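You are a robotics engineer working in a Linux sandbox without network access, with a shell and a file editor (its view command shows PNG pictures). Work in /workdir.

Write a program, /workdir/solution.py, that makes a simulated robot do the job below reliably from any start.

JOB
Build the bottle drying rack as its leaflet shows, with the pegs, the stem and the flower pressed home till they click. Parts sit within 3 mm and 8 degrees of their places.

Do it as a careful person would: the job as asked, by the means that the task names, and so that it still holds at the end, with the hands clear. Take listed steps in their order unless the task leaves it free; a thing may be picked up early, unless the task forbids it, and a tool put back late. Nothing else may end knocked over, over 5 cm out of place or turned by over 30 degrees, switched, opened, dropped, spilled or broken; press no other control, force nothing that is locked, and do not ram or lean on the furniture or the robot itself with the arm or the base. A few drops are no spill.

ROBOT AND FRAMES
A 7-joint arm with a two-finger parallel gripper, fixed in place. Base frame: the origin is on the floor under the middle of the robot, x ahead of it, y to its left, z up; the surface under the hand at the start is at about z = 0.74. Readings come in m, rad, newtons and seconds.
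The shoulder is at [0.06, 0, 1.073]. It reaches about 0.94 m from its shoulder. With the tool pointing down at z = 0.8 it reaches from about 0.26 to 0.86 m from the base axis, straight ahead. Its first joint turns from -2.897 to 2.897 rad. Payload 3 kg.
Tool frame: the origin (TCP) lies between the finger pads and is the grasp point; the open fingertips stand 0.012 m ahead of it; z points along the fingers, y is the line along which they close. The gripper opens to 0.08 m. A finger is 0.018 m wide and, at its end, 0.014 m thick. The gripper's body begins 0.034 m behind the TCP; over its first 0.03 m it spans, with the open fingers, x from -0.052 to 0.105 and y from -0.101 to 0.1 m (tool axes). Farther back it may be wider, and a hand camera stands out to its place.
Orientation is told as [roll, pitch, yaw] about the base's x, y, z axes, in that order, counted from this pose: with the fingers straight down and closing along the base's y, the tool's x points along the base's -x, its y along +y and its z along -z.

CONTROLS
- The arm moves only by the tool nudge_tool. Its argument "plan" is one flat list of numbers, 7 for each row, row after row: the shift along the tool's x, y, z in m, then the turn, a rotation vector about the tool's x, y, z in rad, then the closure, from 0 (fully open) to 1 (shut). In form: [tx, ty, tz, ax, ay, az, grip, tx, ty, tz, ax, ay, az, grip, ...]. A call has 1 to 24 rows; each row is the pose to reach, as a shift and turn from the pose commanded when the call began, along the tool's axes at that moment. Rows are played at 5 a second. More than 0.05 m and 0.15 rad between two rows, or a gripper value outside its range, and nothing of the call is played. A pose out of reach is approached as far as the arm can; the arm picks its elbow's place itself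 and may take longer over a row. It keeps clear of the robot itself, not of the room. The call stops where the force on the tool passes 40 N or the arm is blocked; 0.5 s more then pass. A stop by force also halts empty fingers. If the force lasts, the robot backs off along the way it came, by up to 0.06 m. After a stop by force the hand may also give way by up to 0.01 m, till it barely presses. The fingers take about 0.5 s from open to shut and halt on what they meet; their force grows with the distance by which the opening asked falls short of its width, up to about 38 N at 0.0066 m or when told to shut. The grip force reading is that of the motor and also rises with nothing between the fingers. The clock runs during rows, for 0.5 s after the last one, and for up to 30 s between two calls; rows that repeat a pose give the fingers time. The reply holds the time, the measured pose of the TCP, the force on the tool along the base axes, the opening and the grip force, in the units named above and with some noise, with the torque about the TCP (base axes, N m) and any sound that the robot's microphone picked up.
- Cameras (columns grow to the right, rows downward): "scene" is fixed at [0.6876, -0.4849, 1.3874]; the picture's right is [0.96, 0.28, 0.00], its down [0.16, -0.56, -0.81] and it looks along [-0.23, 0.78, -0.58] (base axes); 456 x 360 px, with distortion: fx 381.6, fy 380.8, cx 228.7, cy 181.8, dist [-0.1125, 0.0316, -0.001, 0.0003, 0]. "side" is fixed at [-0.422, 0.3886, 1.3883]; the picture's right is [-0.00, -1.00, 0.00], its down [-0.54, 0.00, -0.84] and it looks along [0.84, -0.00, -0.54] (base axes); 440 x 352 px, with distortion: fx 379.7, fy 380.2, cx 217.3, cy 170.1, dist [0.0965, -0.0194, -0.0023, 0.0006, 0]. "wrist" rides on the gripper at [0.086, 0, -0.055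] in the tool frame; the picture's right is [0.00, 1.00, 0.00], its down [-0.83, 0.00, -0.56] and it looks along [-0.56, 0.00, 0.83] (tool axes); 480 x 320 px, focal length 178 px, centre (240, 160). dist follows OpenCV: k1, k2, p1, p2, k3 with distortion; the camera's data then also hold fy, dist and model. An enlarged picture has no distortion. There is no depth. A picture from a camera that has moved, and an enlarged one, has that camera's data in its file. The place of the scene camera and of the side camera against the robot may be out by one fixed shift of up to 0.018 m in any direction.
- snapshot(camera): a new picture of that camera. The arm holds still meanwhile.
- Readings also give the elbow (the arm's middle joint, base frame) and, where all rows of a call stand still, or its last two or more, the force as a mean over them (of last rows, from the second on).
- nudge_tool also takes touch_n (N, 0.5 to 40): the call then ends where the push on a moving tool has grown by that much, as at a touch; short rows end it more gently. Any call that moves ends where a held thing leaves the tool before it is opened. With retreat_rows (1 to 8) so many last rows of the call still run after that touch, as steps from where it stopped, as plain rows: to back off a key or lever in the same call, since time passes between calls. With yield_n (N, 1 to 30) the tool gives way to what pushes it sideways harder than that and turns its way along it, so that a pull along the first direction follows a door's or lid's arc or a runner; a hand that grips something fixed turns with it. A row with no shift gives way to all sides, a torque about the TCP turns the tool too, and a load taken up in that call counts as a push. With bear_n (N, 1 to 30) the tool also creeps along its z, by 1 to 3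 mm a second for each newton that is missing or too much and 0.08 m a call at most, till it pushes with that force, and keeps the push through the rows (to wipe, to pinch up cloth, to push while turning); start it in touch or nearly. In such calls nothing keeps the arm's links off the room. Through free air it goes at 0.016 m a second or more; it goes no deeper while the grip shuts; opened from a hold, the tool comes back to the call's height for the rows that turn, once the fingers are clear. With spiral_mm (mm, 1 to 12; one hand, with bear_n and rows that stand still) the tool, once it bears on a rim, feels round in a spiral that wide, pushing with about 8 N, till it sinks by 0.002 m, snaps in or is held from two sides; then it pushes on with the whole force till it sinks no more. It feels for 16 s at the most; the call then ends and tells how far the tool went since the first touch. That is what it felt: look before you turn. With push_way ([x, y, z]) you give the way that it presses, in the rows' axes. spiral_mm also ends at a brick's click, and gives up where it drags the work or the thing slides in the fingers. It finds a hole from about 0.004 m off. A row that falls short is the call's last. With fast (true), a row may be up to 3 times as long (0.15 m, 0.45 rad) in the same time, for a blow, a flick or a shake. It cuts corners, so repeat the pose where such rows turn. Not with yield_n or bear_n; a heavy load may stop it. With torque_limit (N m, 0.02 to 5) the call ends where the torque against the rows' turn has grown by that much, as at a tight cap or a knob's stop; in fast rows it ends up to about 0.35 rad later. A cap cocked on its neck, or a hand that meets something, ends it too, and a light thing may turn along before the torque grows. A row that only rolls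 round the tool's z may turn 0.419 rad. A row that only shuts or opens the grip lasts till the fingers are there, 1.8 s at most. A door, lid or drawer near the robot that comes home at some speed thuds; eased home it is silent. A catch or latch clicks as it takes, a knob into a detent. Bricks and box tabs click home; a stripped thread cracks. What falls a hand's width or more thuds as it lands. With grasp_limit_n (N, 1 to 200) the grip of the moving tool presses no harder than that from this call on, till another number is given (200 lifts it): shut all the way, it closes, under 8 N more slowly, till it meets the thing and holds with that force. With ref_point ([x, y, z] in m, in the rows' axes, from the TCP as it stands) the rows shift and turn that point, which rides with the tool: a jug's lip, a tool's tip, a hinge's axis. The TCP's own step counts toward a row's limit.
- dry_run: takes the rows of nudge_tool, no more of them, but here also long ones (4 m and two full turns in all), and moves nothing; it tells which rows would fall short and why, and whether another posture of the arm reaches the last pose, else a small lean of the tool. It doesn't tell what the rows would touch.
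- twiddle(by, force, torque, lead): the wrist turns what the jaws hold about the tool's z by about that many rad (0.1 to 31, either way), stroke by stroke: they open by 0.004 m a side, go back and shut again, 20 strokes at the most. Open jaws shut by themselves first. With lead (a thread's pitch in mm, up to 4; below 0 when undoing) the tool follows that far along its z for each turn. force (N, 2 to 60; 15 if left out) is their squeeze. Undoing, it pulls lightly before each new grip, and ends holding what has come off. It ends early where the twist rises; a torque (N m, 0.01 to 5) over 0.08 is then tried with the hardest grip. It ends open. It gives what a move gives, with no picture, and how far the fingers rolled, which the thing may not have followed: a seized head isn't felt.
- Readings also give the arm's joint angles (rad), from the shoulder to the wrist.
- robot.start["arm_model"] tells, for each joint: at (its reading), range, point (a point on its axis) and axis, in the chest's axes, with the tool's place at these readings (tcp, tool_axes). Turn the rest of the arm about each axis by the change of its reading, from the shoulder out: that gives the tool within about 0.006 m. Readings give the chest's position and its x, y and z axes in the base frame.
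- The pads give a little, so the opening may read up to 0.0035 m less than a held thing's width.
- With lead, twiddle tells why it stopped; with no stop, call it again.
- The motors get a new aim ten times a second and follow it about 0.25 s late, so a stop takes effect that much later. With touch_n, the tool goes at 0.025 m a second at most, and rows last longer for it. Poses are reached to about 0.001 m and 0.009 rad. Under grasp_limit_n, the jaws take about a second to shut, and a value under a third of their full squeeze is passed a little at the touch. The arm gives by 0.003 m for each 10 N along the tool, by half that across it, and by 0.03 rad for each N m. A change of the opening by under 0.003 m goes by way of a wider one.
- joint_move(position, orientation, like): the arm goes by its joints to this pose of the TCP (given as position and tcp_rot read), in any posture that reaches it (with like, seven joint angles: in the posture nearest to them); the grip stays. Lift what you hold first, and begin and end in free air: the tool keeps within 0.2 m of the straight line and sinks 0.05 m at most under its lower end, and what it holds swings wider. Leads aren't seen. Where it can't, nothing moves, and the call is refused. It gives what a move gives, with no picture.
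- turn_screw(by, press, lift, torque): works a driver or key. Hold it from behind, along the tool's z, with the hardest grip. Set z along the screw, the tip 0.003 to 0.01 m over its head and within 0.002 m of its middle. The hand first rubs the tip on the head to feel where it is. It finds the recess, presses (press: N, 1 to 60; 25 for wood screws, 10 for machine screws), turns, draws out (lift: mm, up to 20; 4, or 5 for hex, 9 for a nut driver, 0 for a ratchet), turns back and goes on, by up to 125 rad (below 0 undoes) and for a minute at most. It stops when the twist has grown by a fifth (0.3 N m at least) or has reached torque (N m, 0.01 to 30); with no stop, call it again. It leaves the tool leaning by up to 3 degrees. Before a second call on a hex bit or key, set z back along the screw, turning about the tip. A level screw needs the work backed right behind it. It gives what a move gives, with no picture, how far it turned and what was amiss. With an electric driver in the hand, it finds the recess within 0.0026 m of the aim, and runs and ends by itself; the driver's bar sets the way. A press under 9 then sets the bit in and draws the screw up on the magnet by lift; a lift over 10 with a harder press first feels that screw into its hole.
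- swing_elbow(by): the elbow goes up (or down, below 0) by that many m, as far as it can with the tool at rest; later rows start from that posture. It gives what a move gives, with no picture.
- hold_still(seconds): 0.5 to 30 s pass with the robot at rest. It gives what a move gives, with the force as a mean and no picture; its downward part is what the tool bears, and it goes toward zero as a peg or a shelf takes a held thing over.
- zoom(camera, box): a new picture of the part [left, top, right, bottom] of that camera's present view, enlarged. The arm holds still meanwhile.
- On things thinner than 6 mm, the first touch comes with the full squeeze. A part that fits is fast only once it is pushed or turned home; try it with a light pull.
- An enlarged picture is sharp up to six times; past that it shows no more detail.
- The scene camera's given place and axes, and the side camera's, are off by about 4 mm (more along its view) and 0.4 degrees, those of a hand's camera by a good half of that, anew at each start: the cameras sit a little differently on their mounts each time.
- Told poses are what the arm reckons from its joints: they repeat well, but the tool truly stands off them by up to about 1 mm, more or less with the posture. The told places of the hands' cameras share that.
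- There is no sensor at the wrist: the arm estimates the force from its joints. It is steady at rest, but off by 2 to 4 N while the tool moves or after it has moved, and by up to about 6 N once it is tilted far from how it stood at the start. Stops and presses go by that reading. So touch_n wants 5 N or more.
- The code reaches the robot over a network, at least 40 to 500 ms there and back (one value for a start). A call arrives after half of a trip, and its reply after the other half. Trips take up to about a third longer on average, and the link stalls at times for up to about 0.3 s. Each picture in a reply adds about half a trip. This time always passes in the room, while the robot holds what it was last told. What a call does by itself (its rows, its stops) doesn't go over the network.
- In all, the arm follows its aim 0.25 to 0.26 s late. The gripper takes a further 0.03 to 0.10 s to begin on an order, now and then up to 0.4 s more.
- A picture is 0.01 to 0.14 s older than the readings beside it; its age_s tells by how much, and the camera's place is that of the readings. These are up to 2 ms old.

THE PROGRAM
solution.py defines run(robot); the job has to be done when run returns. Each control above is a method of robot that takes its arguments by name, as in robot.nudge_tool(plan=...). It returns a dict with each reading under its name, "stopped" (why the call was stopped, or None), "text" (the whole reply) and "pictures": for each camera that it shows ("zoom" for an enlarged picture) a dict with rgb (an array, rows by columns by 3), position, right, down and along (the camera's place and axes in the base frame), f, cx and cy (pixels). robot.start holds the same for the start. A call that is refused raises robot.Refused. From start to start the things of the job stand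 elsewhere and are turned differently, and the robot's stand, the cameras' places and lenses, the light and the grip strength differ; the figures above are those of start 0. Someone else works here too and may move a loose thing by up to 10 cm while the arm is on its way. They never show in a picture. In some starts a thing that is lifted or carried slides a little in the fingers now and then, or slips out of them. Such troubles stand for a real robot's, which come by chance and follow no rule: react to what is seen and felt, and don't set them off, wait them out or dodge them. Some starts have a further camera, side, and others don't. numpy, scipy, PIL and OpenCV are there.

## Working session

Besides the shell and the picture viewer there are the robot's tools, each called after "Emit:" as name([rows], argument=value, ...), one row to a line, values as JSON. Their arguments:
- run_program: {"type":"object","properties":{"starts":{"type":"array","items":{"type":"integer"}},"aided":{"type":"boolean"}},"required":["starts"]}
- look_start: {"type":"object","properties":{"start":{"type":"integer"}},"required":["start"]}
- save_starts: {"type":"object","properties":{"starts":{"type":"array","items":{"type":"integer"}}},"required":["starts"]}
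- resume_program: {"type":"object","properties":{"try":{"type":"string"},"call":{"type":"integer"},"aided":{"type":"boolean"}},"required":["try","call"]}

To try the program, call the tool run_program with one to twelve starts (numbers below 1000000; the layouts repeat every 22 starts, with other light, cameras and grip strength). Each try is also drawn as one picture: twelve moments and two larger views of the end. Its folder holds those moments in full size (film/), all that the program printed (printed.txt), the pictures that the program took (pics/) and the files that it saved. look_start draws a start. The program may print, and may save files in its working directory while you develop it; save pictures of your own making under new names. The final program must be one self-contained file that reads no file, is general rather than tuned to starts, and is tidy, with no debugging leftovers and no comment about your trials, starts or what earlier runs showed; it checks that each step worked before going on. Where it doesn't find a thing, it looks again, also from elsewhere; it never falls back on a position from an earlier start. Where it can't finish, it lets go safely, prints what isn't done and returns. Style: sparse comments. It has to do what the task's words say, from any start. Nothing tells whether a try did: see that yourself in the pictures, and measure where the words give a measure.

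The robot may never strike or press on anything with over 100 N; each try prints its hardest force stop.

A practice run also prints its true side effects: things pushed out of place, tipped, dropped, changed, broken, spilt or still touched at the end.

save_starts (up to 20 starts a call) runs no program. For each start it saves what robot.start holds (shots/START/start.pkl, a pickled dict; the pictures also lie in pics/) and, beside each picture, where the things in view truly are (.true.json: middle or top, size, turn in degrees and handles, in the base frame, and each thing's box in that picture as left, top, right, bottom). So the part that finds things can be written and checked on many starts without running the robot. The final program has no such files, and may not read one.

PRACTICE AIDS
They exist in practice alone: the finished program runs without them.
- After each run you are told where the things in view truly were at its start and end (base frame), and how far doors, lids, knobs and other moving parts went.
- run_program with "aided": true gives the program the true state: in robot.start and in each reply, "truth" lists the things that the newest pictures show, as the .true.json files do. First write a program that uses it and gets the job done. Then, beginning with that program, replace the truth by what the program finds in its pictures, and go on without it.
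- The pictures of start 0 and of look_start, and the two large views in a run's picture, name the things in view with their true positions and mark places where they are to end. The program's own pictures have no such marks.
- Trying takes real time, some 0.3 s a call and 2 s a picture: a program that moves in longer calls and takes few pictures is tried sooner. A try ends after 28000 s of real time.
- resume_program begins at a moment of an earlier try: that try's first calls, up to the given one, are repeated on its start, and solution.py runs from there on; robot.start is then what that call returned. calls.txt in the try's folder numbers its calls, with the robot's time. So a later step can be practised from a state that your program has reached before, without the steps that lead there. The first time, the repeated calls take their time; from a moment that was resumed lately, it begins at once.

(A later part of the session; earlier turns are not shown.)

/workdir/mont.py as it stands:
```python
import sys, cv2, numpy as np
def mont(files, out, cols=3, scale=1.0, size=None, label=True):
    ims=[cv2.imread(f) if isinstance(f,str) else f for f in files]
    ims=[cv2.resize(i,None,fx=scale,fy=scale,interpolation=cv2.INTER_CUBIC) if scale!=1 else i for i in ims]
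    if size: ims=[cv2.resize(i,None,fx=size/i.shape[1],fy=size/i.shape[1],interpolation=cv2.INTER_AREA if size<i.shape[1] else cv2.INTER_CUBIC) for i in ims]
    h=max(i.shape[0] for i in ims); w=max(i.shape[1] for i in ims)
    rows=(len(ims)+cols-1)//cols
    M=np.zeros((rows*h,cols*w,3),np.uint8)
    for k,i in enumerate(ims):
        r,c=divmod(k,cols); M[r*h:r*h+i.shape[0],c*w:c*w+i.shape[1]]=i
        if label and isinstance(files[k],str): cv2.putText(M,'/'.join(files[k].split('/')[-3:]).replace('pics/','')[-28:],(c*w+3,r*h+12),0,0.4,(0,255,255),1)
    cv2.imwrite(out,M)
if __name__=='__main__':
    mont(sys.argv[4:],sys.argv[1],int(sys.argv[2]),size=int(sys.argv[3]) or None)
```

Emit:
run_program(starts=[412,413,414,415,416,417,418,419,420,421,422,423])

```text
start 412: the program ran to its end; ended at 9332 s after 3043 calls; force stops 1, the hardest at 40 N; side effects: none; picture: runs/042_start412/film.png
truly, at the start (base frame, m): drying rack base middle [0.432, 0.411, 0.756], turned -48.0 degrees; plate hoop middle [0.053, 0.631, 0.782], turned -46.0 degrees; plate hoop middle [0.084, 0.599, 0.782], turned -46.0 degrees; plate hoop middle [0.115, 0.566, 0.782], turned -46.0 degrees; plate hoop middle [0.146, 0.533, 0.782], turned -46.0 degrees; plate hoop middle [0.177, 0.501, 0.782], turned -46.0 degrees; wide branch ring middle [0.091, 0.798, 0.757], turned -157.0 degrees; narrow branch ring middle [0.016, 0.714, 0.757], turned -166.0 degrees; spacer sleeve middle [0.194, 0.681, 0.764], turned 23.0 degrees; spoon pot middle [0.722, 0.222, 0.784], turned -148.0 degrees; short bottle peg middle [0.524, 0.163, 0.788], turned -45.0 degrees; short bottle peg middle [0.636, 0.049, 0.788], turned -45.0 degrees; short bottle peg middle [0.651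, 0.177, 0.788], turned -45.0 degrees; tall bottle peg middle [0.58, 0.106, 0.811], turned -45.0 degrees; tall bottle peg middle [0.594, 0.233, 0.811], turned -45.0 degrees; tall bottle peg middle [0.707, 0.12, 0.811], turned -45.0 degrees
truly, at the end (base frame, m): drying rack base middle [0.432, 0.411, 0.756], turned -48.0 degrees; plate hoop middle [0.306, 0.481, 0.797], turned 132.0 degrees; plate hoop middle [0.346, 0.435, 0.797], turned -47.0 degrees; plate hoop middle [0.327, 0.458, 0.797], turned 132.0 degrees; plate hoop middle [0.367, 0.413, 0.797], turned 133.0 degrees; plate hoop middle [0.387, 0.39, 0.797], turned 133.0 degrees; wide branch ring middle [0.401, 0.524, 0.862], turned 126.0 degrees; narrow branch ring middle [0.402, 0.524, 0.928], turned 131.0 degrees; spacer sleeve middle [0.402, 0.524, 0.891], turned 1.0 degrees; spoon pot middle [0.464, 0.459, 0.799], turned -156.0 degrees; short bottle peg middle [0.426, 0.319, 0.803], turned -49.0 degrees; short bottle peg middle [0.525, 0.406, 0.803], turned -51.0 degrees; short bottle peg middle [0.476, 0.363, 0.803], turned -67.0 degrees; tall bottle peg middle [0.519, 0.314, 0.826], turned -44.0 degrees; tall bottle peg middle [0.471, 0.271, 0.826], turned 143.0 degrees; tall bottle peg middle [0.569, 0.358, 0.826], turned 171.0 degrees
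pot: stopped in row 1: the held thing left the tool; the commanded pose is now the measured one
pot: stopped in row 13: the held thing left the tool; the commanded pose is now the measured one
pot: a hoop had to be laid down elsewhere
pot: stopped in row 11: the held thing left the tool; the commanded pose is now the measured one
pot: the pot is not where it was
pot: a hoop had to be laid down elsewhere
pot: the pot is not where it was
pot: the place is out of reach
hoop: a hoop had to be laid down elsewhere
hoop: a hoop had to be laid down elsewhere
hoop: a hoop had to be laid down elsewhere
hoop: a hoop had to be laid down elsewhere
hoop: a hoop had to be laid down elsewhere
hoop: a hoop had to be laid down elsewhere
hoop: a hoop had to be laid down elsewhere
pot: the hoop could not be fitted
hoop: a hoop had to be laid down elsewhere
hoop: a hoop had to be laid down elsewhere
hoop: a hoop had to be laid down elsewhere
hoop: a hoop had to be laid down elsewhere
hoop: a hoop had to be laid down elsewhere
hoop: a hoop had to be laid down elsewhere
hoop: a hoop had to be laid down elsewhere
pot: the hoop could not be fitted
hoop: a hoop had to be laid down elsewhere
hoop: a hoop had to be laid down elsewhere
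hoop: a hoop had to be laid down elsewhere
hoop: a hoop had to be laid down elsewhere
hoop: a hoop had to be laid down elsewhere
hoop: a hoop had to be laid down elsewhere
hoop: a hoop had to be laid down elsewhere
pot: the hoop could not be fitted
hoop: the hand met something at the hoop
hoop: stopped in row 7: the held thing left the tool; the commanded pose is now the measured one
hoop: a hoop had to be laid down elsewhere
hoop: the hand met something at the hoop
hoop: the hand met something at the hoop
hoop: the hand met something at the hoop
hoop: a tall peg had to be laid down elsewhere
hoop: a hoop had to be laid down elsewhere
hoop: a hoop had to be laid down elsewhere
hoop: a hoop had to be laid down elsewhere
hoop: a hoop had to be laid down elsewhere
hoop: a hoop had to be laid down elsewhere
hoop: a hoop had to be laid down elsewhere
pot: the hoop could not be fitted
hoop: a hoop had to be laid down elsewhere
pot: a pot had to be laid down elsewhere
The rack is built.

start 413: the program ran to its end; ended at 943 s after 453 calls; force stops 0; side effects: none; picture: runs/042_start413/film.png
truly, at the start (base frame, m): drying rack base middle [0.494, 0.354, 0.756], turned -45.0 degrees; plate hoop middle [0.116, 0.564, 0.782], turned -44.0 degrees; plate hoop middle [0.149, 0.533, 0.782], turned -44.0 degrees; plate hoop middle [0.181, 0.502, 0.782], turned -44.0 degrees; plate hoop middle [0.214, 0.471, 0.782], turned -44.0 degrees; plate hoop middle [0.246, 0.44, 0.782], turned -44.0 degrees; wide branch ring middle [0.192, 0.67, 0.761], turned 85.0 degrees; narrow branch ring middle [0.338, 0.277, 0.757], turned -113.0 degrees; spacer sleeve middle [0.301, 0.671, 0.764], turned 23.0 degrees; spoon pot middle [0.881, 0.111, 0.784],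 turned -68.0 degrees; short bottle peg middle [0.598, 0.078, 0.788], turned -45.0 degrees; short bottle peg middle [0.712, -0.035, 0.788], turned -45.0 degrees; short bottle peg middle [0.726, 0.092, 0.788], turned -45.0 degrees; tall bottle peg middle [0.655, 0.021, 0.811], turned -45.0 degrees; tall bottle peg middle [0.669, 0.148, 0.811], turned -45.0 degrees; tall bottle peg middle [0.782, 0.035, 0.811], turned -45.0 degrees
truly, at the end (base frame, m): drying rack base middle [0.494, 0.354, 0.756], turned -45.0 degrees; plate hoop middle [0.364, 0.416, 0.797], turned -44.0 degrees; plate hoop middle [0.385, 0.395, 0.797], turned -44.0 degrees; plate hoop middle [0.407, 0.374, 0.797], turned -45.0 degrees; plate hoop middle [0.428, 0.352, 0.797], turned -44.0 degrees; plate hoop middle [0.449, 0.331, 0.797], turned -44.0 degrees; wide branch ring middle [0.456, 0.465, 0.862], turned 134.0 degrees; narrow branch ring middle [0.456, 0.465, 0.928], turned -135.0 degrees; spacer sleeve middle [0.456, 0.465, 0.891], turned 4.0 degrees; spoon pot middle [0.523, 0.403, 0.799], turned 149.0 degrees; short bottle peg middle [0.494, 0.262, 0.805], turned 54.0 degrees; short bottle peg middle [0.586, 0.354, 0.803], turned 26.0 degrees; short bottle peg middle [0.54, 0.308, 0.803], turned -87.0 degrees; tall bottle peg middle [0.585, 0.262, 0.826], turned -37.0 degrees; tall bottle peg middle [0.539, 0.216, 0.826], turned -56.0 degrees; tall bottle peg middle [0.631, 0.308, 0.826], turned 14.0 degrees
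The rack is built.

start 414: the program ran to its end; ended at 840 s after 424 calls; force stops 0; side effects: none; picture: runs/042_start414/film.png
truly, at the start (base frame, m): drying rack base middle [0.58, -0.148, 0.756], turned -88.0 degrees; plate hoop middle [0.478, 0.253, 0.782], turned -90.0 degrees; plate hoop middle [0.478, 0.208, 0.782], turned -90.0 degrees; plate hoop middle [0.478, 0.163, 0.782], turned -90.0 degrees; plate hoop middle [0.478, 0.118, 0.782], turned -90.0 degrees; plate hoop middle [0.478, 0.073, 0.782], turned -90.0 degrees; wide branch ring middle [0.803, 0.222, 0.757], turned -153.0 degrees; narrow branch ring middle [0.802, 0.103, 0.757], turned 117.0 degrees; spacer sleeve middle [0.554, 0.086, 0.764], turned -133.0 degrees; spoon pot middle [0.769, -0.5, 0.78], turned -103.0 degrees; short bottle peg middle [0.465, -0.419, 0.788], turned -89.0 degrees; short bottle peg middle [0.467, -0.579, 0.788], turned -89.0 degrees; short bottle peg middle [0.566, -0.498, 0.788], turned -89.0 degrees; tall bottle peg middle [0.466, -0.499, 0.811], turned -89.0 degrees; tall bottle peg middle [0.565, -0.418, 0.811], turned -89.0 degrees; tall bottle peg middle [0.567, -0.578, 0.811], turned -89.0 degrees
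truly, at the end (base frame, m): drying rack base middle [0.58, -0.148, 0.756], turned -88.0 degrees; plate hoop middle [0.528, -0.015, 0.797], turned -87.0 degrees; plate hoop middle [0.529, -0.045, 0.797], turned -87.0 degrees; plate hoop middle [0.53, -0.075, 0.797], turned -87.0 degrees; plate hoop middle [0.531, -0.104, 0.797], turned -87.0 degrees; plate hoop middle [0.532, -0.135, 0.797], turned -88.0 degrees; wide branch ring middle [0.629, -0.042, 0.862], turned 1.0 degrees; narrow branch ring middle [0.629, -0.042, 0.928], turned -178.0 degrees; spacer sleeve middle [0.63, -0.042, 0.891], turned -79.0 degrees; spoon pot middle [0.635, -0.131, 0.799], turned 103.0 degrees; short bottle peg middle [0.517, -0.215, 0.803], turned 18.0 degrees; short bottle peg middle [0.648, -0.212, 0.803], turned 106.0 degrees; short bottle peg middle [0.582, -0.213, 0.803], turned -134.0 degrees; tall bottle peg middle [0.584, -0.278, 0.826], turned -63.0 degrees; tall bottle peg middle [0.519, -0.28, 0.826], turned -103.0 degrees; tall bottle peg middle [0.65, -0.277, 0.826], turned 136.0 degrees
wide ring: the wide ring is not where it was
The rack is built.

start 415: the program ran to its end; ended at 2674 s after 1268 calls; force stops 0; side effects: none; picture: runs/042_start415/film.png
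truly, at the start (base frame, m): drying rack base middle [0.422, -0.09, 0.756], turned 165.0 degrees; plate hoop middle [0.328, 0.353, 0.782], turned -90.0 degrees; plate hoop middle [0.328, 0.308, 0.782], turned -90.0 degrees; plate hoop middle [0.328, 0.263, 0.782], turned -90.0 degrees; plate hoop middle [0.328, 0.218, 0.782], turned -90.0 degrees; plate hoop middle [0.328, 0.173, 0.782], turned -90.0 degrees; wide branch ring middle [0.517, 0.28, 0.761], turned 106.0 degrees; narrow branch ring middle [0.549, 0.113, 0.758], turned 152.0 degrees; spacer sleeve middle [0.447, 0.147, 0.764], turned -20.0 degrees; spoon pot middle [0.698, -0.335, 0.78], turned 82.0 degrees; short bottle peg middle [0.318, -0.305, 0.788], turned -90.0 degrees; short bottle peg middle [0.318, -0.465, 0.788], turned -90.0 degrees; short bottle peg middle [0.418, -0.385, 0.788], turned -90.0 degrees; tall bottle peg middle [0.318, -0.385, 0.811], turned -90.0 degrees; tall bottle peg middle [0.418, -0.305, 0.811], turned -90.0 degrees; tall bottle peg middle [0.418, -0.465, 0.811], turned -90.0 degrees
truly, at the end (base frame, m): drying rack base middle [0.421, -0.091, 0.756], turned 164.0 degrees; plate hoop middle [0.536, -0.073, 0.797], turned -15.0 degrees; plate hoop middle [0.507, -0.065, 0.797], turned 166.0 degrees; plate hoop middle [0.478, -0.057, 0.797], turned -15.0 degrees; plate hoop middle [0.45, -0.049, 0.797], turned -15.0 degrees; plate hoop middle [0.564, -0.081, 0.797], turned -15.0 degrees; wide branch ring middle [0.509, -0.169, 0.862], turned -106.0 degrees; narrow branch ring middle [0.509, -0.17, 0.928], turned 164.0 degrees; spacer sleeve middle [0.508, -0.169, 0.891], turned -130.0 degrees; spoon pot middle [0.421, -0.149, 0.799], turned 69.0 degrees; short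 bottle peg middle [0.376, -0.011, 0.803], turned 98.0 degrees; short bottle peg middle [0.341, -0.136, 0.803], turned 105.0 degrees; short bottle peg middle [0.359, -0.074, 0.803], turned 146.0 degrees; tall bottle peg middle [0.314, 0.007, 0.826], turned -23.0 degrees; tall bottle peg middle [0.296, -0.056, 0.826], turned 106.0 degrees; tall bottle peg middle [0.278, -0.12, 0.826], turned 29.0 degrees
hoop: the hoop does not go in
tall peg: stopped in row 12: the held thing left the tool; the commanded pose is now the measured one
tall peg: a tall peg had to be laid down elsewhere
flower: the flower is not in the hand as it should be
flower: the flower is not in the hand as it should be
flower: stopped in row 6: the held thing left the tool; the commanded pose is now the measured one
flower: a narrow ring had to be laid down elsewhere
flower: a hoop had to be laid down elsewhere
flower: a sleeve had to be laid down elsewhere
flower: a hoop had to be laid down elsewhere
flower: a wide ring had to be laid down elsewhere
flower: the flower is not where it was
flower: the flower is not where it was
flower: a flower had to be laid down elsewhere
flower: a flower had to be laid down elsewhere
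flower: a flower had to be laid down elsewhere
The rack is built.

start 416: the program ran to its end; ended at 647 s after 379 calls; force stops 0; side effects: none; picture: runs/042_start416/film.png
truly, at the start (base frame, m): drying rack base middle [0.508, -0.168, 0.756], turned -91.0 degrees; plate hoop middle [0.378, 0.253, 0.782], turned -90.0 degrees; plate hoop middle [0.378, 0.208, 0.782], turned -90.0 degrees; plate hoop middle [0.378, 0.163, 0.782], turned -90.0 degrees; plate hoop middle [0.378, 0.118, 0.782], turned -90.0 degrees; plate hoop middle [0.378, 0.073, 0.782], turned -90.0 degrees; wide branch ring middle [0.486, 0.151, 0.761], turned 28.0 degrees; narrow branch ring middle [0.506, 0.363, 0.757], turned 42.0 degrees; spacer sleeve middle [0.742, 0.189, 0.76], turned -48.0 degrees; spoon pot middle [0.598, -0.518, 0.784], turned -80.0 degrees; short bottle peg middle [0.368, -0.412, 0.788], turned -90.0 degrees; short bottle peg middle [0.368, -0.572, 0.788], turned -90.0 degrees; short bottle peg middle [0.468, -0.492, 0.788], turned -90.0 degrees; tall bottle peg middle [0.368, -0.492, 0.811], turned -90.0 degrees; tall bottle peg middle [0.468, -0.412, 0.811], turned -90.0 degrees; tall bottle peg middle [0.468, -0.572, 0.811], turned -90.0 degrees
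truly, at the end (base frame, m): drying rack base middle [0.508, -0.168, 0.756], turned -91.0 degrees; plate hoop middle [0.461, -0.061, 0.797], turned -90.0 degrees; plate hoop middle [0.461, -0.093, 0.797], turned -90.0 degrees; plate hoop middle [0.46, -0.123, 0.797], turned -90.0 degrees; plate hoop middle [0.46, -0.153, 0.797], turned -90.0 degrees; plate hoop middle [0.462, -0.033, 0.797], turned -90.0 degrees; wide branch ring middle [0.562, -0.064, 0.862], turned -1.0 degrees; narrow branch ring middle [0.562, -0.064, 0.928], turned -91.0 degrees; spacer sleeve middle [0.561, -0.064, 0.891], turned -1.0 degrees; spoon pot middle [0.563, -0.154, 0.799], turned 128.0 degrees; short bottle peg middle [0.442, -0.233, 0.803], turned 8.0 degrees; short bottle peg middle [0.573, -0.234, 0.803], turned 96.0 degrees; short bottle peg middle [0.508, -0.234, 0.803], turned -133.0 degrees; tall bottle peg middle [0.442, -0.298, 0.826], turned -42.0 degrees; tall bottle peg middle [0.507, -0.298, 0.826], turned -93.0 degrees; tall bottle peg middle [0.572, -0.299, 0.826], turned -32.0 degrees
The rack is built.

start 417: the program ran to its end; ended at 658 s after 380 calls; force stops 0; side effects: none; picture: runs/042_start417/film.png
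truly, at the start (base frame, m): drying rack base middle [0.354, 0.353, 0.756], turned -43.0 degrees; plate hoop middle [-0.018, 0.552, 0.782], turned -45.0 degrees; plate hoop middle [0.014, 0.52, 0.782], turned -45.0 degrees; plate hoop middle [0.046, 0.489, 0.782], turned -45.0 degrees; plate hoop middle [0.078, 0.457, 0.782], turned -45.0 degrees; plate hoop middle [0.11, 0.425, 0.782], turned -45.0 degrees; wide branch ring middle [0.279, 0.69, 0.757], turned 113.0 degrees; narrow branch ring middle [0.162, 0.318, 0.757], turned 42.0 degrees; spacer sleeve middle [0.011, 0.686, 0.76], turned 3.0 degrees; spoon pot middle [0.701, 0.09, 0.784], turned 51.0 degrees; short bottle peg middle [0.447, 0.075, 0.788], turned -45.0 degrees; short bottle peg middle [0.559, -0.039, 0.788], turned -45.0 degrees; short bottle peg middle [0.574, 0.088, 0.788], turned -45.0 degrees; tall bottle peg middle [0.503, 0.018, 0.811], turned -45.0 degrees; tall bottle peg middle [0.518, 0.146, 0.811], turned -45.0 degrees; tall bottle peg middle [0.63, 0.031, 0.811], turned -45.0 degrees
truly, at the end (base frame, m): drying rack base middle [0.354, 0.353, 0.756], turned -43.0 degrees; plate hoop middle [0.222, 0.41, 0.797], turned -42.0 degrees; plate hoop middle [0.244, 0.39, 0.797], turned -42.0 degrees; plate hoop middle [0.267, 0.369, 0.797], turned -42.0 degrees; plate hoop middle [0.288, 0.348, 0.797], turned -42.0 degrees; plate hoop middle [0.31, 0.328, 0.797], turned -42.0 degrees; wide branch ring middle [0.313, 0.463, 0.862], turned 137.0 degrees; narrow branch ring middle [0.313, 0.462, 0.928], turned 47.0 degrees; spacer sleeve middle [0.313, 0.462, 0.891], turned -64.0 degrees; spoon pot middle [0.38, 0.403, 0.799], turned -7.0 degrees; short bottle peg middle [0.357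, 0.261, 0.803], turned 58.0 degrees; short bottle peg middle [0.446, 0.356, 0.803], turned 142.0 degrees; short bottle peg middle [0.401, 0.308, 0.803], turned -83.0 degrees; tall bottle peg middle [0.449, 0.264, 0.826], turned -44.0 degrees; tall bottle peg middle [0.404, 0.216, 0.826], turned -43.0 degrees; tall bottle peg middle [0.497, 0.313, 0.826], turned -16.0 degrees
The rack is built.

start 418: the program ran to its end; ended at 715 s after 402 calls; force stops 0; side effects: none; picture: runs/042_start418/film.png
truly, at the start (base frame, m): drying rack base middle [0.496, 0.293, 0.756], turned 32.0 degrees; plate hoop middle [0.124, 0.552, 0.782], turned -45.0 degrees; plate hoop middle [0.155, 0.52, 0.782], turned -45.0 degrees; plate hoop middle [0.187, 0.489, 0.782], turned -45.0 degrees; plate hoop middle [0.219, 0.457, 0.782], turned -45.0 degrees; plate hoop middle [0.251, 0.425, 0.782], turned -45.0 degrees; wide branch ring middle [0.418, 0.692, 0.757], turned 147.0 degrees; narrow branch ring middle [0.311, 0.809, 0.757], turned -140.0 degrees; spacer sleeve middle [0.408, 0.454, 0.76], turned 73.0 degrees; spoon pot middle [0.795, 0.102, 0.784], turned -21.0 degrees; short bottle peg middle [0.582, 0.08, 0.788], turned -45.0 degrees; short bottle peg middle [0.695, -0.033, 0.788], turned -45.0 degrees; short bottle peg middle [0.709, 0.094, 0.788], turned -45.0 degrees; tall bottle peg middle [0.639, 0.023, 0.811], turned -45.0 degrees; tall bottle peg middle [0.653, 0.151, 0.811], turned -45.0 degrees; tall bottle peg middle [0.766, 0.037, 0.811], turned -45.0 degrees
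truly, at the end (base frame, m): drying rack base middle [0.496, 0.293, 0.756], turned 32.0 degrees; plate hoop middle [0.407, 0.18, 0.797], turned 33.0 degrees; plate hoop middle [0.432, 0.197, 0.797], turned 33.0 degrees; plate hoop middle [0.459, 0.213, 0.797], turned 33.0 degrees; plate hoop middle [0.484, 0.229, 0.797], turned 33.0 degrees; plate hoop middle [0.509, 0.245, 0.797], turned 33.0 degrees; wide branch ring middle [0.38, 0.282, 0.862], turned 122.0 degrees; narrow branch ring middle [0.379, 0.281, 0.928], turned 32.0 degrees; spacer sleeve middle [0.379, 0.281, 0.891], turned 149.0 degrees; spoon pot middle [0.453, 0.331, 0.799], turned -49.0 degrees; short bottle peg middle [0.586, 0.273, 0.803], turned 128.0 degrees; short bottle peg middle [0.516, 0.383, 0.803], turned 136.0 degrees; short bottle peg middle [0.551, 0.328, 0.803], turned -154.0 degrees; tall bottle peg middle [0.605, 0.363, 0.827], turned -74.0 degrees; tall bottle peg middle [0.64, 0.308, 0.826], turned -74.0 degrees; tall bottle peg middle [0.571, 0.418, 0.826], turned -43.0 degrees
The rack is built.

start 419: the program ran to its end; ended at 861 s after 429 calls; force stops 0; side effects: none; picture: runs/042_start419/film.png
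truly, at the start (base frame, m): drying rack base middle [0.547, -0.004, 0.756], turned -94.0 degrees; plate hoop middle [0.422, 0.431, 0.782], turned -92.0 degrees; plate hoop middle [0.42, 0.387, 0.782], turned -92.0 degrees; plate hoop middle [0.418, 0.342, 0.782], turned -92.0 degrees; plate hoop middle [0.416, 0.297, 0.782], turned -92.0 degrees; plate hoop middle [0.414, 0.252, 0.782], turned -92.0 degrees; wide branch ring middle [0.561, 0.429, 0.761], turned 132.0 degrees; narrow branch ring middle [0.591, 0.234, 0.761], turned -90.0 degrees; spacer sleeve middle [0.738, 0.349, 0.76], turned 16.0 degrees; spoon pot middle [0.598, -0.438, 0.784], turned -104.0 degrees; short bottle peg middle [0.418, -0.255, 0.788], turned -90.0 degrees; short bottle peg middle [0.418, -0.415, 0.788], turned -90.0 degrees; short bottle peg middle [0.518, -0.335, 0.788], turned -90.0 degrees; tall bottle peg middle [0.418, -0.335, 0.811], turned -90.0 degrees; tall bottle peg middle [0.518, -0.255, 0.811], turned -90.0 degrees; tall bottle peg middle [0.518, -0.415, 0.811], turned -90.0 degrees
truly, at the end (base frame, m): drying rack base middle [0.547, -0.004, 0.756], turned -94.0 degrees; plate hoop middle [0.507, 0.133, 0.797], turned 87.0 degrees; plate hoop middle [0.505, 0.104, 0.797], turned 87.0 degrees; plate hoop middle [0.503, 0.074, 0.797], turned -93.0 degrees; plate hoop middle [0.501, 0.042, 0.797], turned -93.0 degrees; plate hoop middle [0.5, 0.014, 0.797], turned 87.0 degrees; wide branch ring middle [0.606, 0.097, 0.862], turned -4.0 degrees; narrow branch ring middle [0.605, 0.097, 0.928], turned 176.0 degrees; spacer sleeve middle [0.605, 0.097, 0.891], turned -6.0 degrees; spoon pot middle [0.603, 0.008, 0.799], turned -36.0 degrees; short bottle peg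 middle [0.478, -0.066, 0.803], turned 9.0 degrees; short bottle peg middle [0.608, -0.073, 0.803], turned 97.0 degrees; short bottle peg middle [0.543, -0.069, 0.803], turned -133.0 degrees; tall bottle peg middle [0.539, -0.134, 0.826], turned -83.0 degrees; tall bottle peg middle [0.474, -0.13, 0.827], turned -92.0 degrees; tall bottle peg middle [0.604, -0.138, 0.826], turned -52.0 degrees
wide ring: the wide ring is not where it was
The rack is built.

start 420: the program ran to its end; ended at 654 s after 382 calls; force stops 0; side effects: none; picture: runs/042_start420/film.png
truly, at the start (base frame, m): drying rack base middle [0.193, -0.504, 0.756], turned -42.0 degrees; plate hoop middle [0.446, -0.088, 0.782], turned -135.0 degrees; plate hoop middle [0.414, -0.12, 0.782], turned -135.0 degrees; plate hoop middle [0.383, -0.152, 0.782], turned -135.0 degrees; plate hoop middle [0.351, -0.184, 0.782], turned -135.0 degrees; plate hoop middle [0.319, -0.216, 0.782], turned -135.0 degrees; wide branch ring middle [0.553, -0.181, 0.761], turned 33.0 degrees; narrow branch ring middle [0.598, -0.28, 0.761], turned 166.0 degrees; spacer sleeve middle [0.559, -0.058, 0.76], turned 18.0 degrees; spoon pot middle [0.002, -0.851, 0.784], turned 48.0 degrees; short bottle peg middle [-0.021, -0.554, 0.788], turned -137.0 degrees; short bottle peg middle [-0.138, -0.662, 0.788], turned -137.0 degrees; short bottle peg middle [-0.012, -0.681, 0.788], turned -137.0 degrees; tall bottle peg middle [-0.08, -0.608, 0.811], turned -137.0 degrees; tall bottle peg middle [0.047, -0.627, 0.811], turned -137.0 degrees; tall bottle peg middle [-0.07, -0.736, 0.811], turned -137.0 degrees
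truly, at the end (base frame, m): drying rack base middle [0.193, -0.504, 0.756], turned -42.0 degrees; plate hoop middle [0.061, -0.448, 0.797], turned 138.0 degrees; plate hoop middle [0.083, -0.468, 0.797], turned 139.0 degrees; plate hoop middle [0.105, -0.489, 0.797], turned 139.0 degrees; plate hoop middle [0.127, -0.509, 0.797], turned 139.0 degrees; plate hoop middle [0.15, -0.529, 0.797], turned 139.0 degrees; wide branch ring middle [0.15, -0.395, 0.862], turned 47.0 degrees; narrow branch ring middle [0.15, -0.394, 0.928], turned 138.0 degrees; spacer sleeve middle [0.151, -0.395, 0.891], turned -103.0 degrees; spoon pot middle [0.218, -0.453, 0.799], turned -36.0 degrees; short bottle peg middle [0.197, -0.596, 0.803], turned -111.0 degrees; short bottle peg middle [0.285, -0.5, 0.803], turned -172.0 degrees; short bottle peg middle [0.241, -0.548, 0.803], turned 127.0 degrees; tall bottle peg middle [0.333, -0.544, 0.826], turned -141.0 degrees; tall bottle peg middle [0.289, -0.592, 0.826], turned 179.0 degrees; tall bottle peg middle [0.245, -0.64, 0.826], turned -81.0 degrees
The rack is built.

start 421: the program ran to its end; ended at 795 s after 388 calls; force stops 0; side effects: none; picture: runs/042_start421/film.png
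truly, at the start (base frame, m): drying rack base middle [0.405, 0.391, 0.756], turned -45.0 degrees; plate hoop middle [0.018, 0.588, 0.782], turned -45.0 degrees; plate hoop middle [0.049, 0.556, 0.782], turned -45.0 degrees; plate hoop middle [0.081, 0.524, 0.782], turned -45.0 degrees; plate hoop middle [0.113, 0.492, 0.782], turned -45.0 degrees; plate hoop middle [0.145, 0.46, 0.782], turned -45.0 degrees; wide branch ring middle [0.158, 0.817, 0.758], turned 47.0 degrees; narrow branch ring middle [0.226, 0.681, 0.761], turned 67.0 degrees; spacer sleeve middle [0.159, 0.547, 0.764], turned 125.0 degrees; spoon pot middle [0.719, 0.21, 0.784], turned 28.0 degrees; short bottle peg middle [0.486, 0.118, 0.788], turned -48.0 degrees; short bottle peg middle [0.592, -0.002, 0.788], turned -48.0 degrees; short bottle peg middle [0.614, 0.124, 0.788], turned -48.0 degrees; tall bottle peg middle [0.539, 0.058, 0.811], turned -48.0 degrees; tall bottle peg middle [0.561, 0.184, 0.811], turned -48.0 degrees; tall bottle peg middle [0.667, 0.064, 0.811], turned -48.0 degrees
truly, at the end (base frame, m): drying rack base middle [0.405, 0.391, 0.756], turned -45.0 degrees; plate hoop middle [0.275, 0.453, 0.797], turned -44.0 degrees; plate hoop middle [0.297, 0.432, 0.797], turned -44.0 degrees; plate hoop middle [0.318, 0.411, 0.797], turned -44.0 degrees; plate hoop middle [0.339, 0.389, 0.797], turned -44.0 degrees; plate hoop middle [0.361, 0.368, 0.797], turned -44.0 degrees; wide branch ring middle [0.368, 0.502, 0.862], turned 45.0 degrees; narrow branch ring middle [0.368, 0.502, 0.928], turned 45.0 degrees; spacer sleeve middle [0.368, 0.502, 0.891], turned 85.0 degrees; spoon pot middle [0.433, 0.441, 0.799], turned 30.0 degrees; short bottle peg middle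 [0.405, 0.299, 0.803], turned 54.0 degrees; short bottle peg middle [0.497, 0.391, 0.803], turned 142.0 degrees; short bottle peg middle [0.451, 0.345, 0.803], turned -89.0 degrees; tall bottle peg middle [0.497, 0.299, 0.826], turned -38.0 degrees; tall bottle peg middle [0.451, 0.253, 0.826], turned -47.0 degrees; tall bottle peg middle [0.543, 0.345, 0.826], turned 13.0 degrees
The rack is built.

start 422: the program ran to its end; ended at 713 s after 388 calls; force stops 0; side effects: none; picture: runs/042_start422/film.png
truly, at the start (base frame, m): drying rack base middle [0.508, -0.161, 0.756], turned -86.0 degrees; plate hoop middle [0.371, 0.285, 0.782], turned -90.0 degrees; plate hoop middle [0.371, 0.24, 0.782], turned -90.0 degrees; plate hoop middle [0.371, 0.195, 0.782], turned -90.0 degrees; plate hoop middle [0.371, 0.15, 0.782], turned -90.0 degrees; plate hoop middle [0.37, 0.105, 0.782], turned -90.0 degrees; wide branch ring middle [0.697, 0.184, 0.757], turned 0.0 degrees; narrow branch ring middle [0.333, -0.168, 0.757], turned -3.0 degrees; spacer sleeve middle [0.513, 0.259, 0.764], turned -134.0 degrees; spoon pot middle [0.704, -0.487, 0.78], turned -110.0 degrees; short bottle peg middle [0.368, -0.405, 0.788], turned -90.0 degrees; short bottle peg middle [0.368, -0.565, 0.788], turned -90.0 degrees; short bottle peg middle [0.468, -0.485, 0.788], turned -90.0 degrees; tall bottle peg middle [0.368, -0.485, 0.811], turned -90.0 degrees; tall bottle peg middle [0.468, -0.405, 0.811], turned -90.0 degrees; tall bottle peg middle [0.468, -0.565, 0.811], turned -90.0 degrees
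truly, at the end (base frame, m): drying rack base middle [0.508, -0.161, 0.756], turned -86.0 degrees; plate hoop middle [0.453, -0.06, 0.797], turned -85.0 degrees; plate hoop middle [0.455, -0.09, 0.797], turned -85.0 degrees; plate hoop middle [0.459, -0.15, 0.797], turned -85.0 degrees; plate hoop middle [0.457, -0.12, 0.797], turned -85.0 degrees; plate hoop middle [0.451, -0.029, 0.797], turned -85.0 degrees; wide branch ring middle [0.552, -0.053, 0.862], turned 94.0 degrees; narrow branch ring middle [0.552, -0.053, 0.928], turned 4.0 degrees; spacer sleeve middle [0.553, -0.052, 0.891], turned -174.0 degrees; spoon pot middle [0.562, -0.141, 0.799], turned 102.0 degrees; short bottle peg middle [0.448, -0.231, 0.803], turned 13.0 degrees; short bottle peg middle [0.579, -0.221, 0.805], turned 102.0 degrees; short bottle peg middle [0.514, -0.226, 0.803], turned -129.0 degrees; tall bottle peg middle [0.518, -0.291, 0.826], turned -39.0 degrees; tall bottle peg middle [0.583, -0.286, 0.826], turned -168.0 degrees; tall bottle peg middle [0.453, -0.295, 0.826], turned -48.0 degrees
The rack is built.

start 423: the program ran to its end; ended at 747 s after 412 calls; force stops 0; side effects: none; picture: runs/042_start423/film.png
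truly, at the start (base frame, m): drying rack base middle [0.431, 0.346, 0.756], turned -51.0 degrees; plate hoop middle [0.053, 0.552, 0.782], turned -45.0 degrees; plate hoop middle [0.085, 0.52, 0.782], turned -45.0 degrees; plate hoop middle [0.117, 0.489, 0.782], turned -45.0 degrees; plate hoop middle [0.148, 0.457, 0.782], turned -45.0 degrees; plate hoop middle [0.18, 0.425, 0.782], turned -45.0 degrees; wide branch ring middle [0.324, 0.685, 0.758], turned 73.0 degrees; narrow branch ring middle [0.276, 0.274, 0.757], turned 40.0 degrees; spacer sleeve middle [0.39, 0.772, 0.76], turned 147.0 degrees; spoon pot middle [0.737, 0.284, 0.78], turned -59.0 degrees; short bottle peg middle [0.511, 0.08, 0.788], turned -45.0 degrees; short bottle peg middle [0.624, -0.033, 0.788], turned -45.0 degrees; short bottle peg middle [0.639, 0.094, 0.788], turned -45.0 degrees; tall bottle peg middle [0.568, 0.023, 0.811], turned -45.0 degrees; tall bottle peg middle [0.582, 0.151, 0.811], turned -45.0 degrees; tall bottle peg middle [0.695, 0.037, 0.811], turned -45.0 degrees
truly, at the end (base frame, m): drying rack base middle [0.431, 0.346, 0.756], turned -51.0 degrees; plate hoop middle [0.308, 0.421, 0.797], turned -50.0 degrees; plate hoop middle [0.327, 0.398, 0.797], turned -50.0 degrees; plate hoop middle [0.346, 0.375, 0.797], turned -50.0 degrees; plate hoop middle [0.365, 0.351, 0.797], turned -50.0 degrees; plate hoop middle [0.384, 0.328, 0.797], turned -50.0 degrees; wide branch ring middle [0.405, 0.461, 0.862], turned 130.0 degrees; narrow branch ring middle [0.405, 0.46, 0.928], turned 39.0 degrees; spacer sleeve middle [0.406, 0.46, 0.891], turned -4.0 degrees; spoon pot middle [0.464, 0.392, 0.799], turned -97.0 degrees; short bottle peg middle [0.421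, 0.255, 0.803], turned 45.0 degrees; short bottle peg middle [0.522, 0.337, 0.803], turned 136.0 degrees; short bottle peg middle [0.471, 0.295, 0.805], turned -96.0 degrees; tall bottle peg middle [0.512, 0.245, 0.827], turned -35.0 degrees; tall bottle peg middle [0.462, 0.204, 0.826], turned -46.0 degrees; tall bottle peg middle [0.564, 0.286, 0.826], turned -5.0 degrees
The rack is built.
```

```bash
cd /workdir && cmp solution.py old/solution_042.py && echo same && python3 mont.py v/end042.png 4 440 $(for s in $(seq 412 423); do ls runs/042_start$s/pics/*zoom.png | sort -V | tail -2 | head -1; done) && python3 mont.py v/end042f.png 4 440 $(for s in $(seq 412 423); do ls runs/042_start$s/film/11_*; done)
```

```text
same
```

View /workdir/v/end042.png

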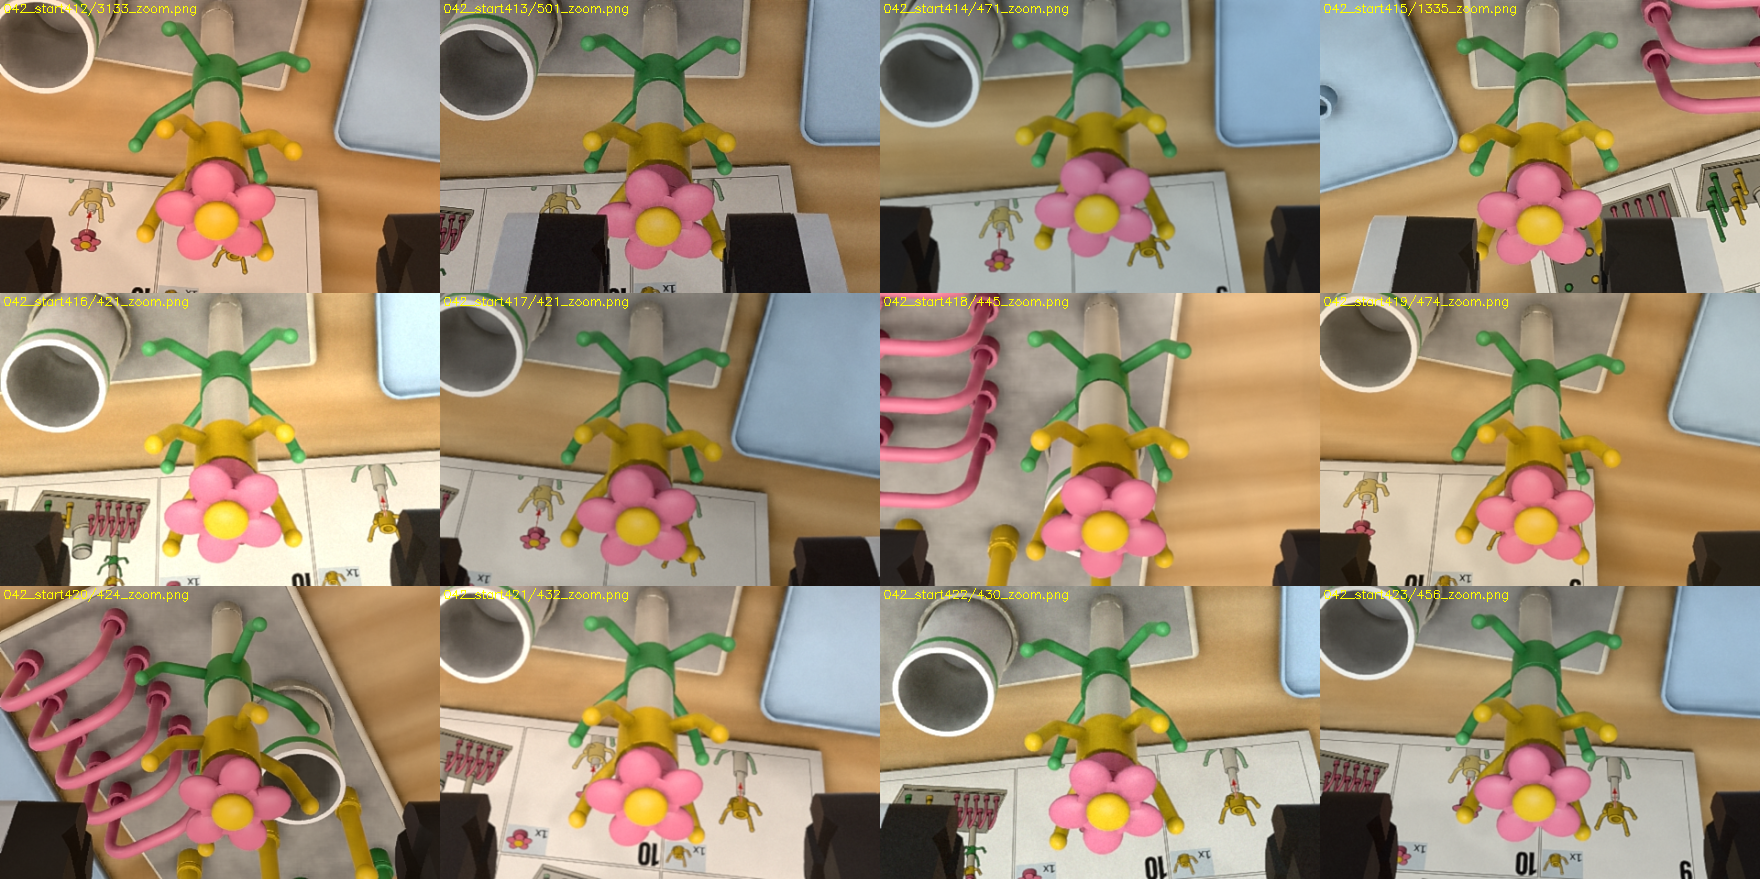

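View /workdir/v/end042f.png

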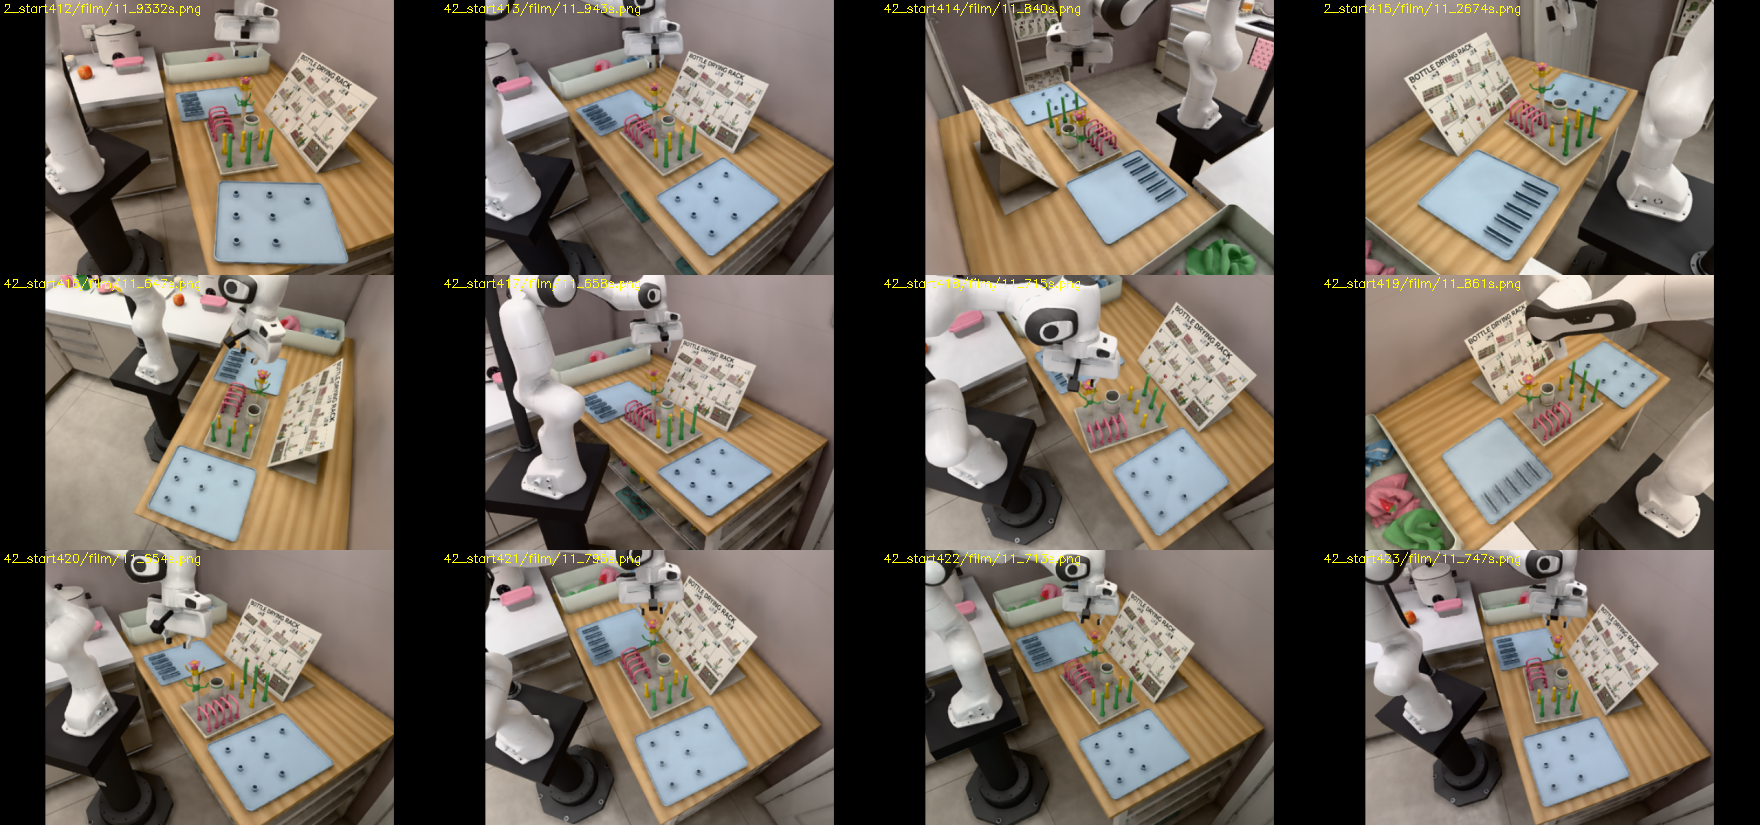

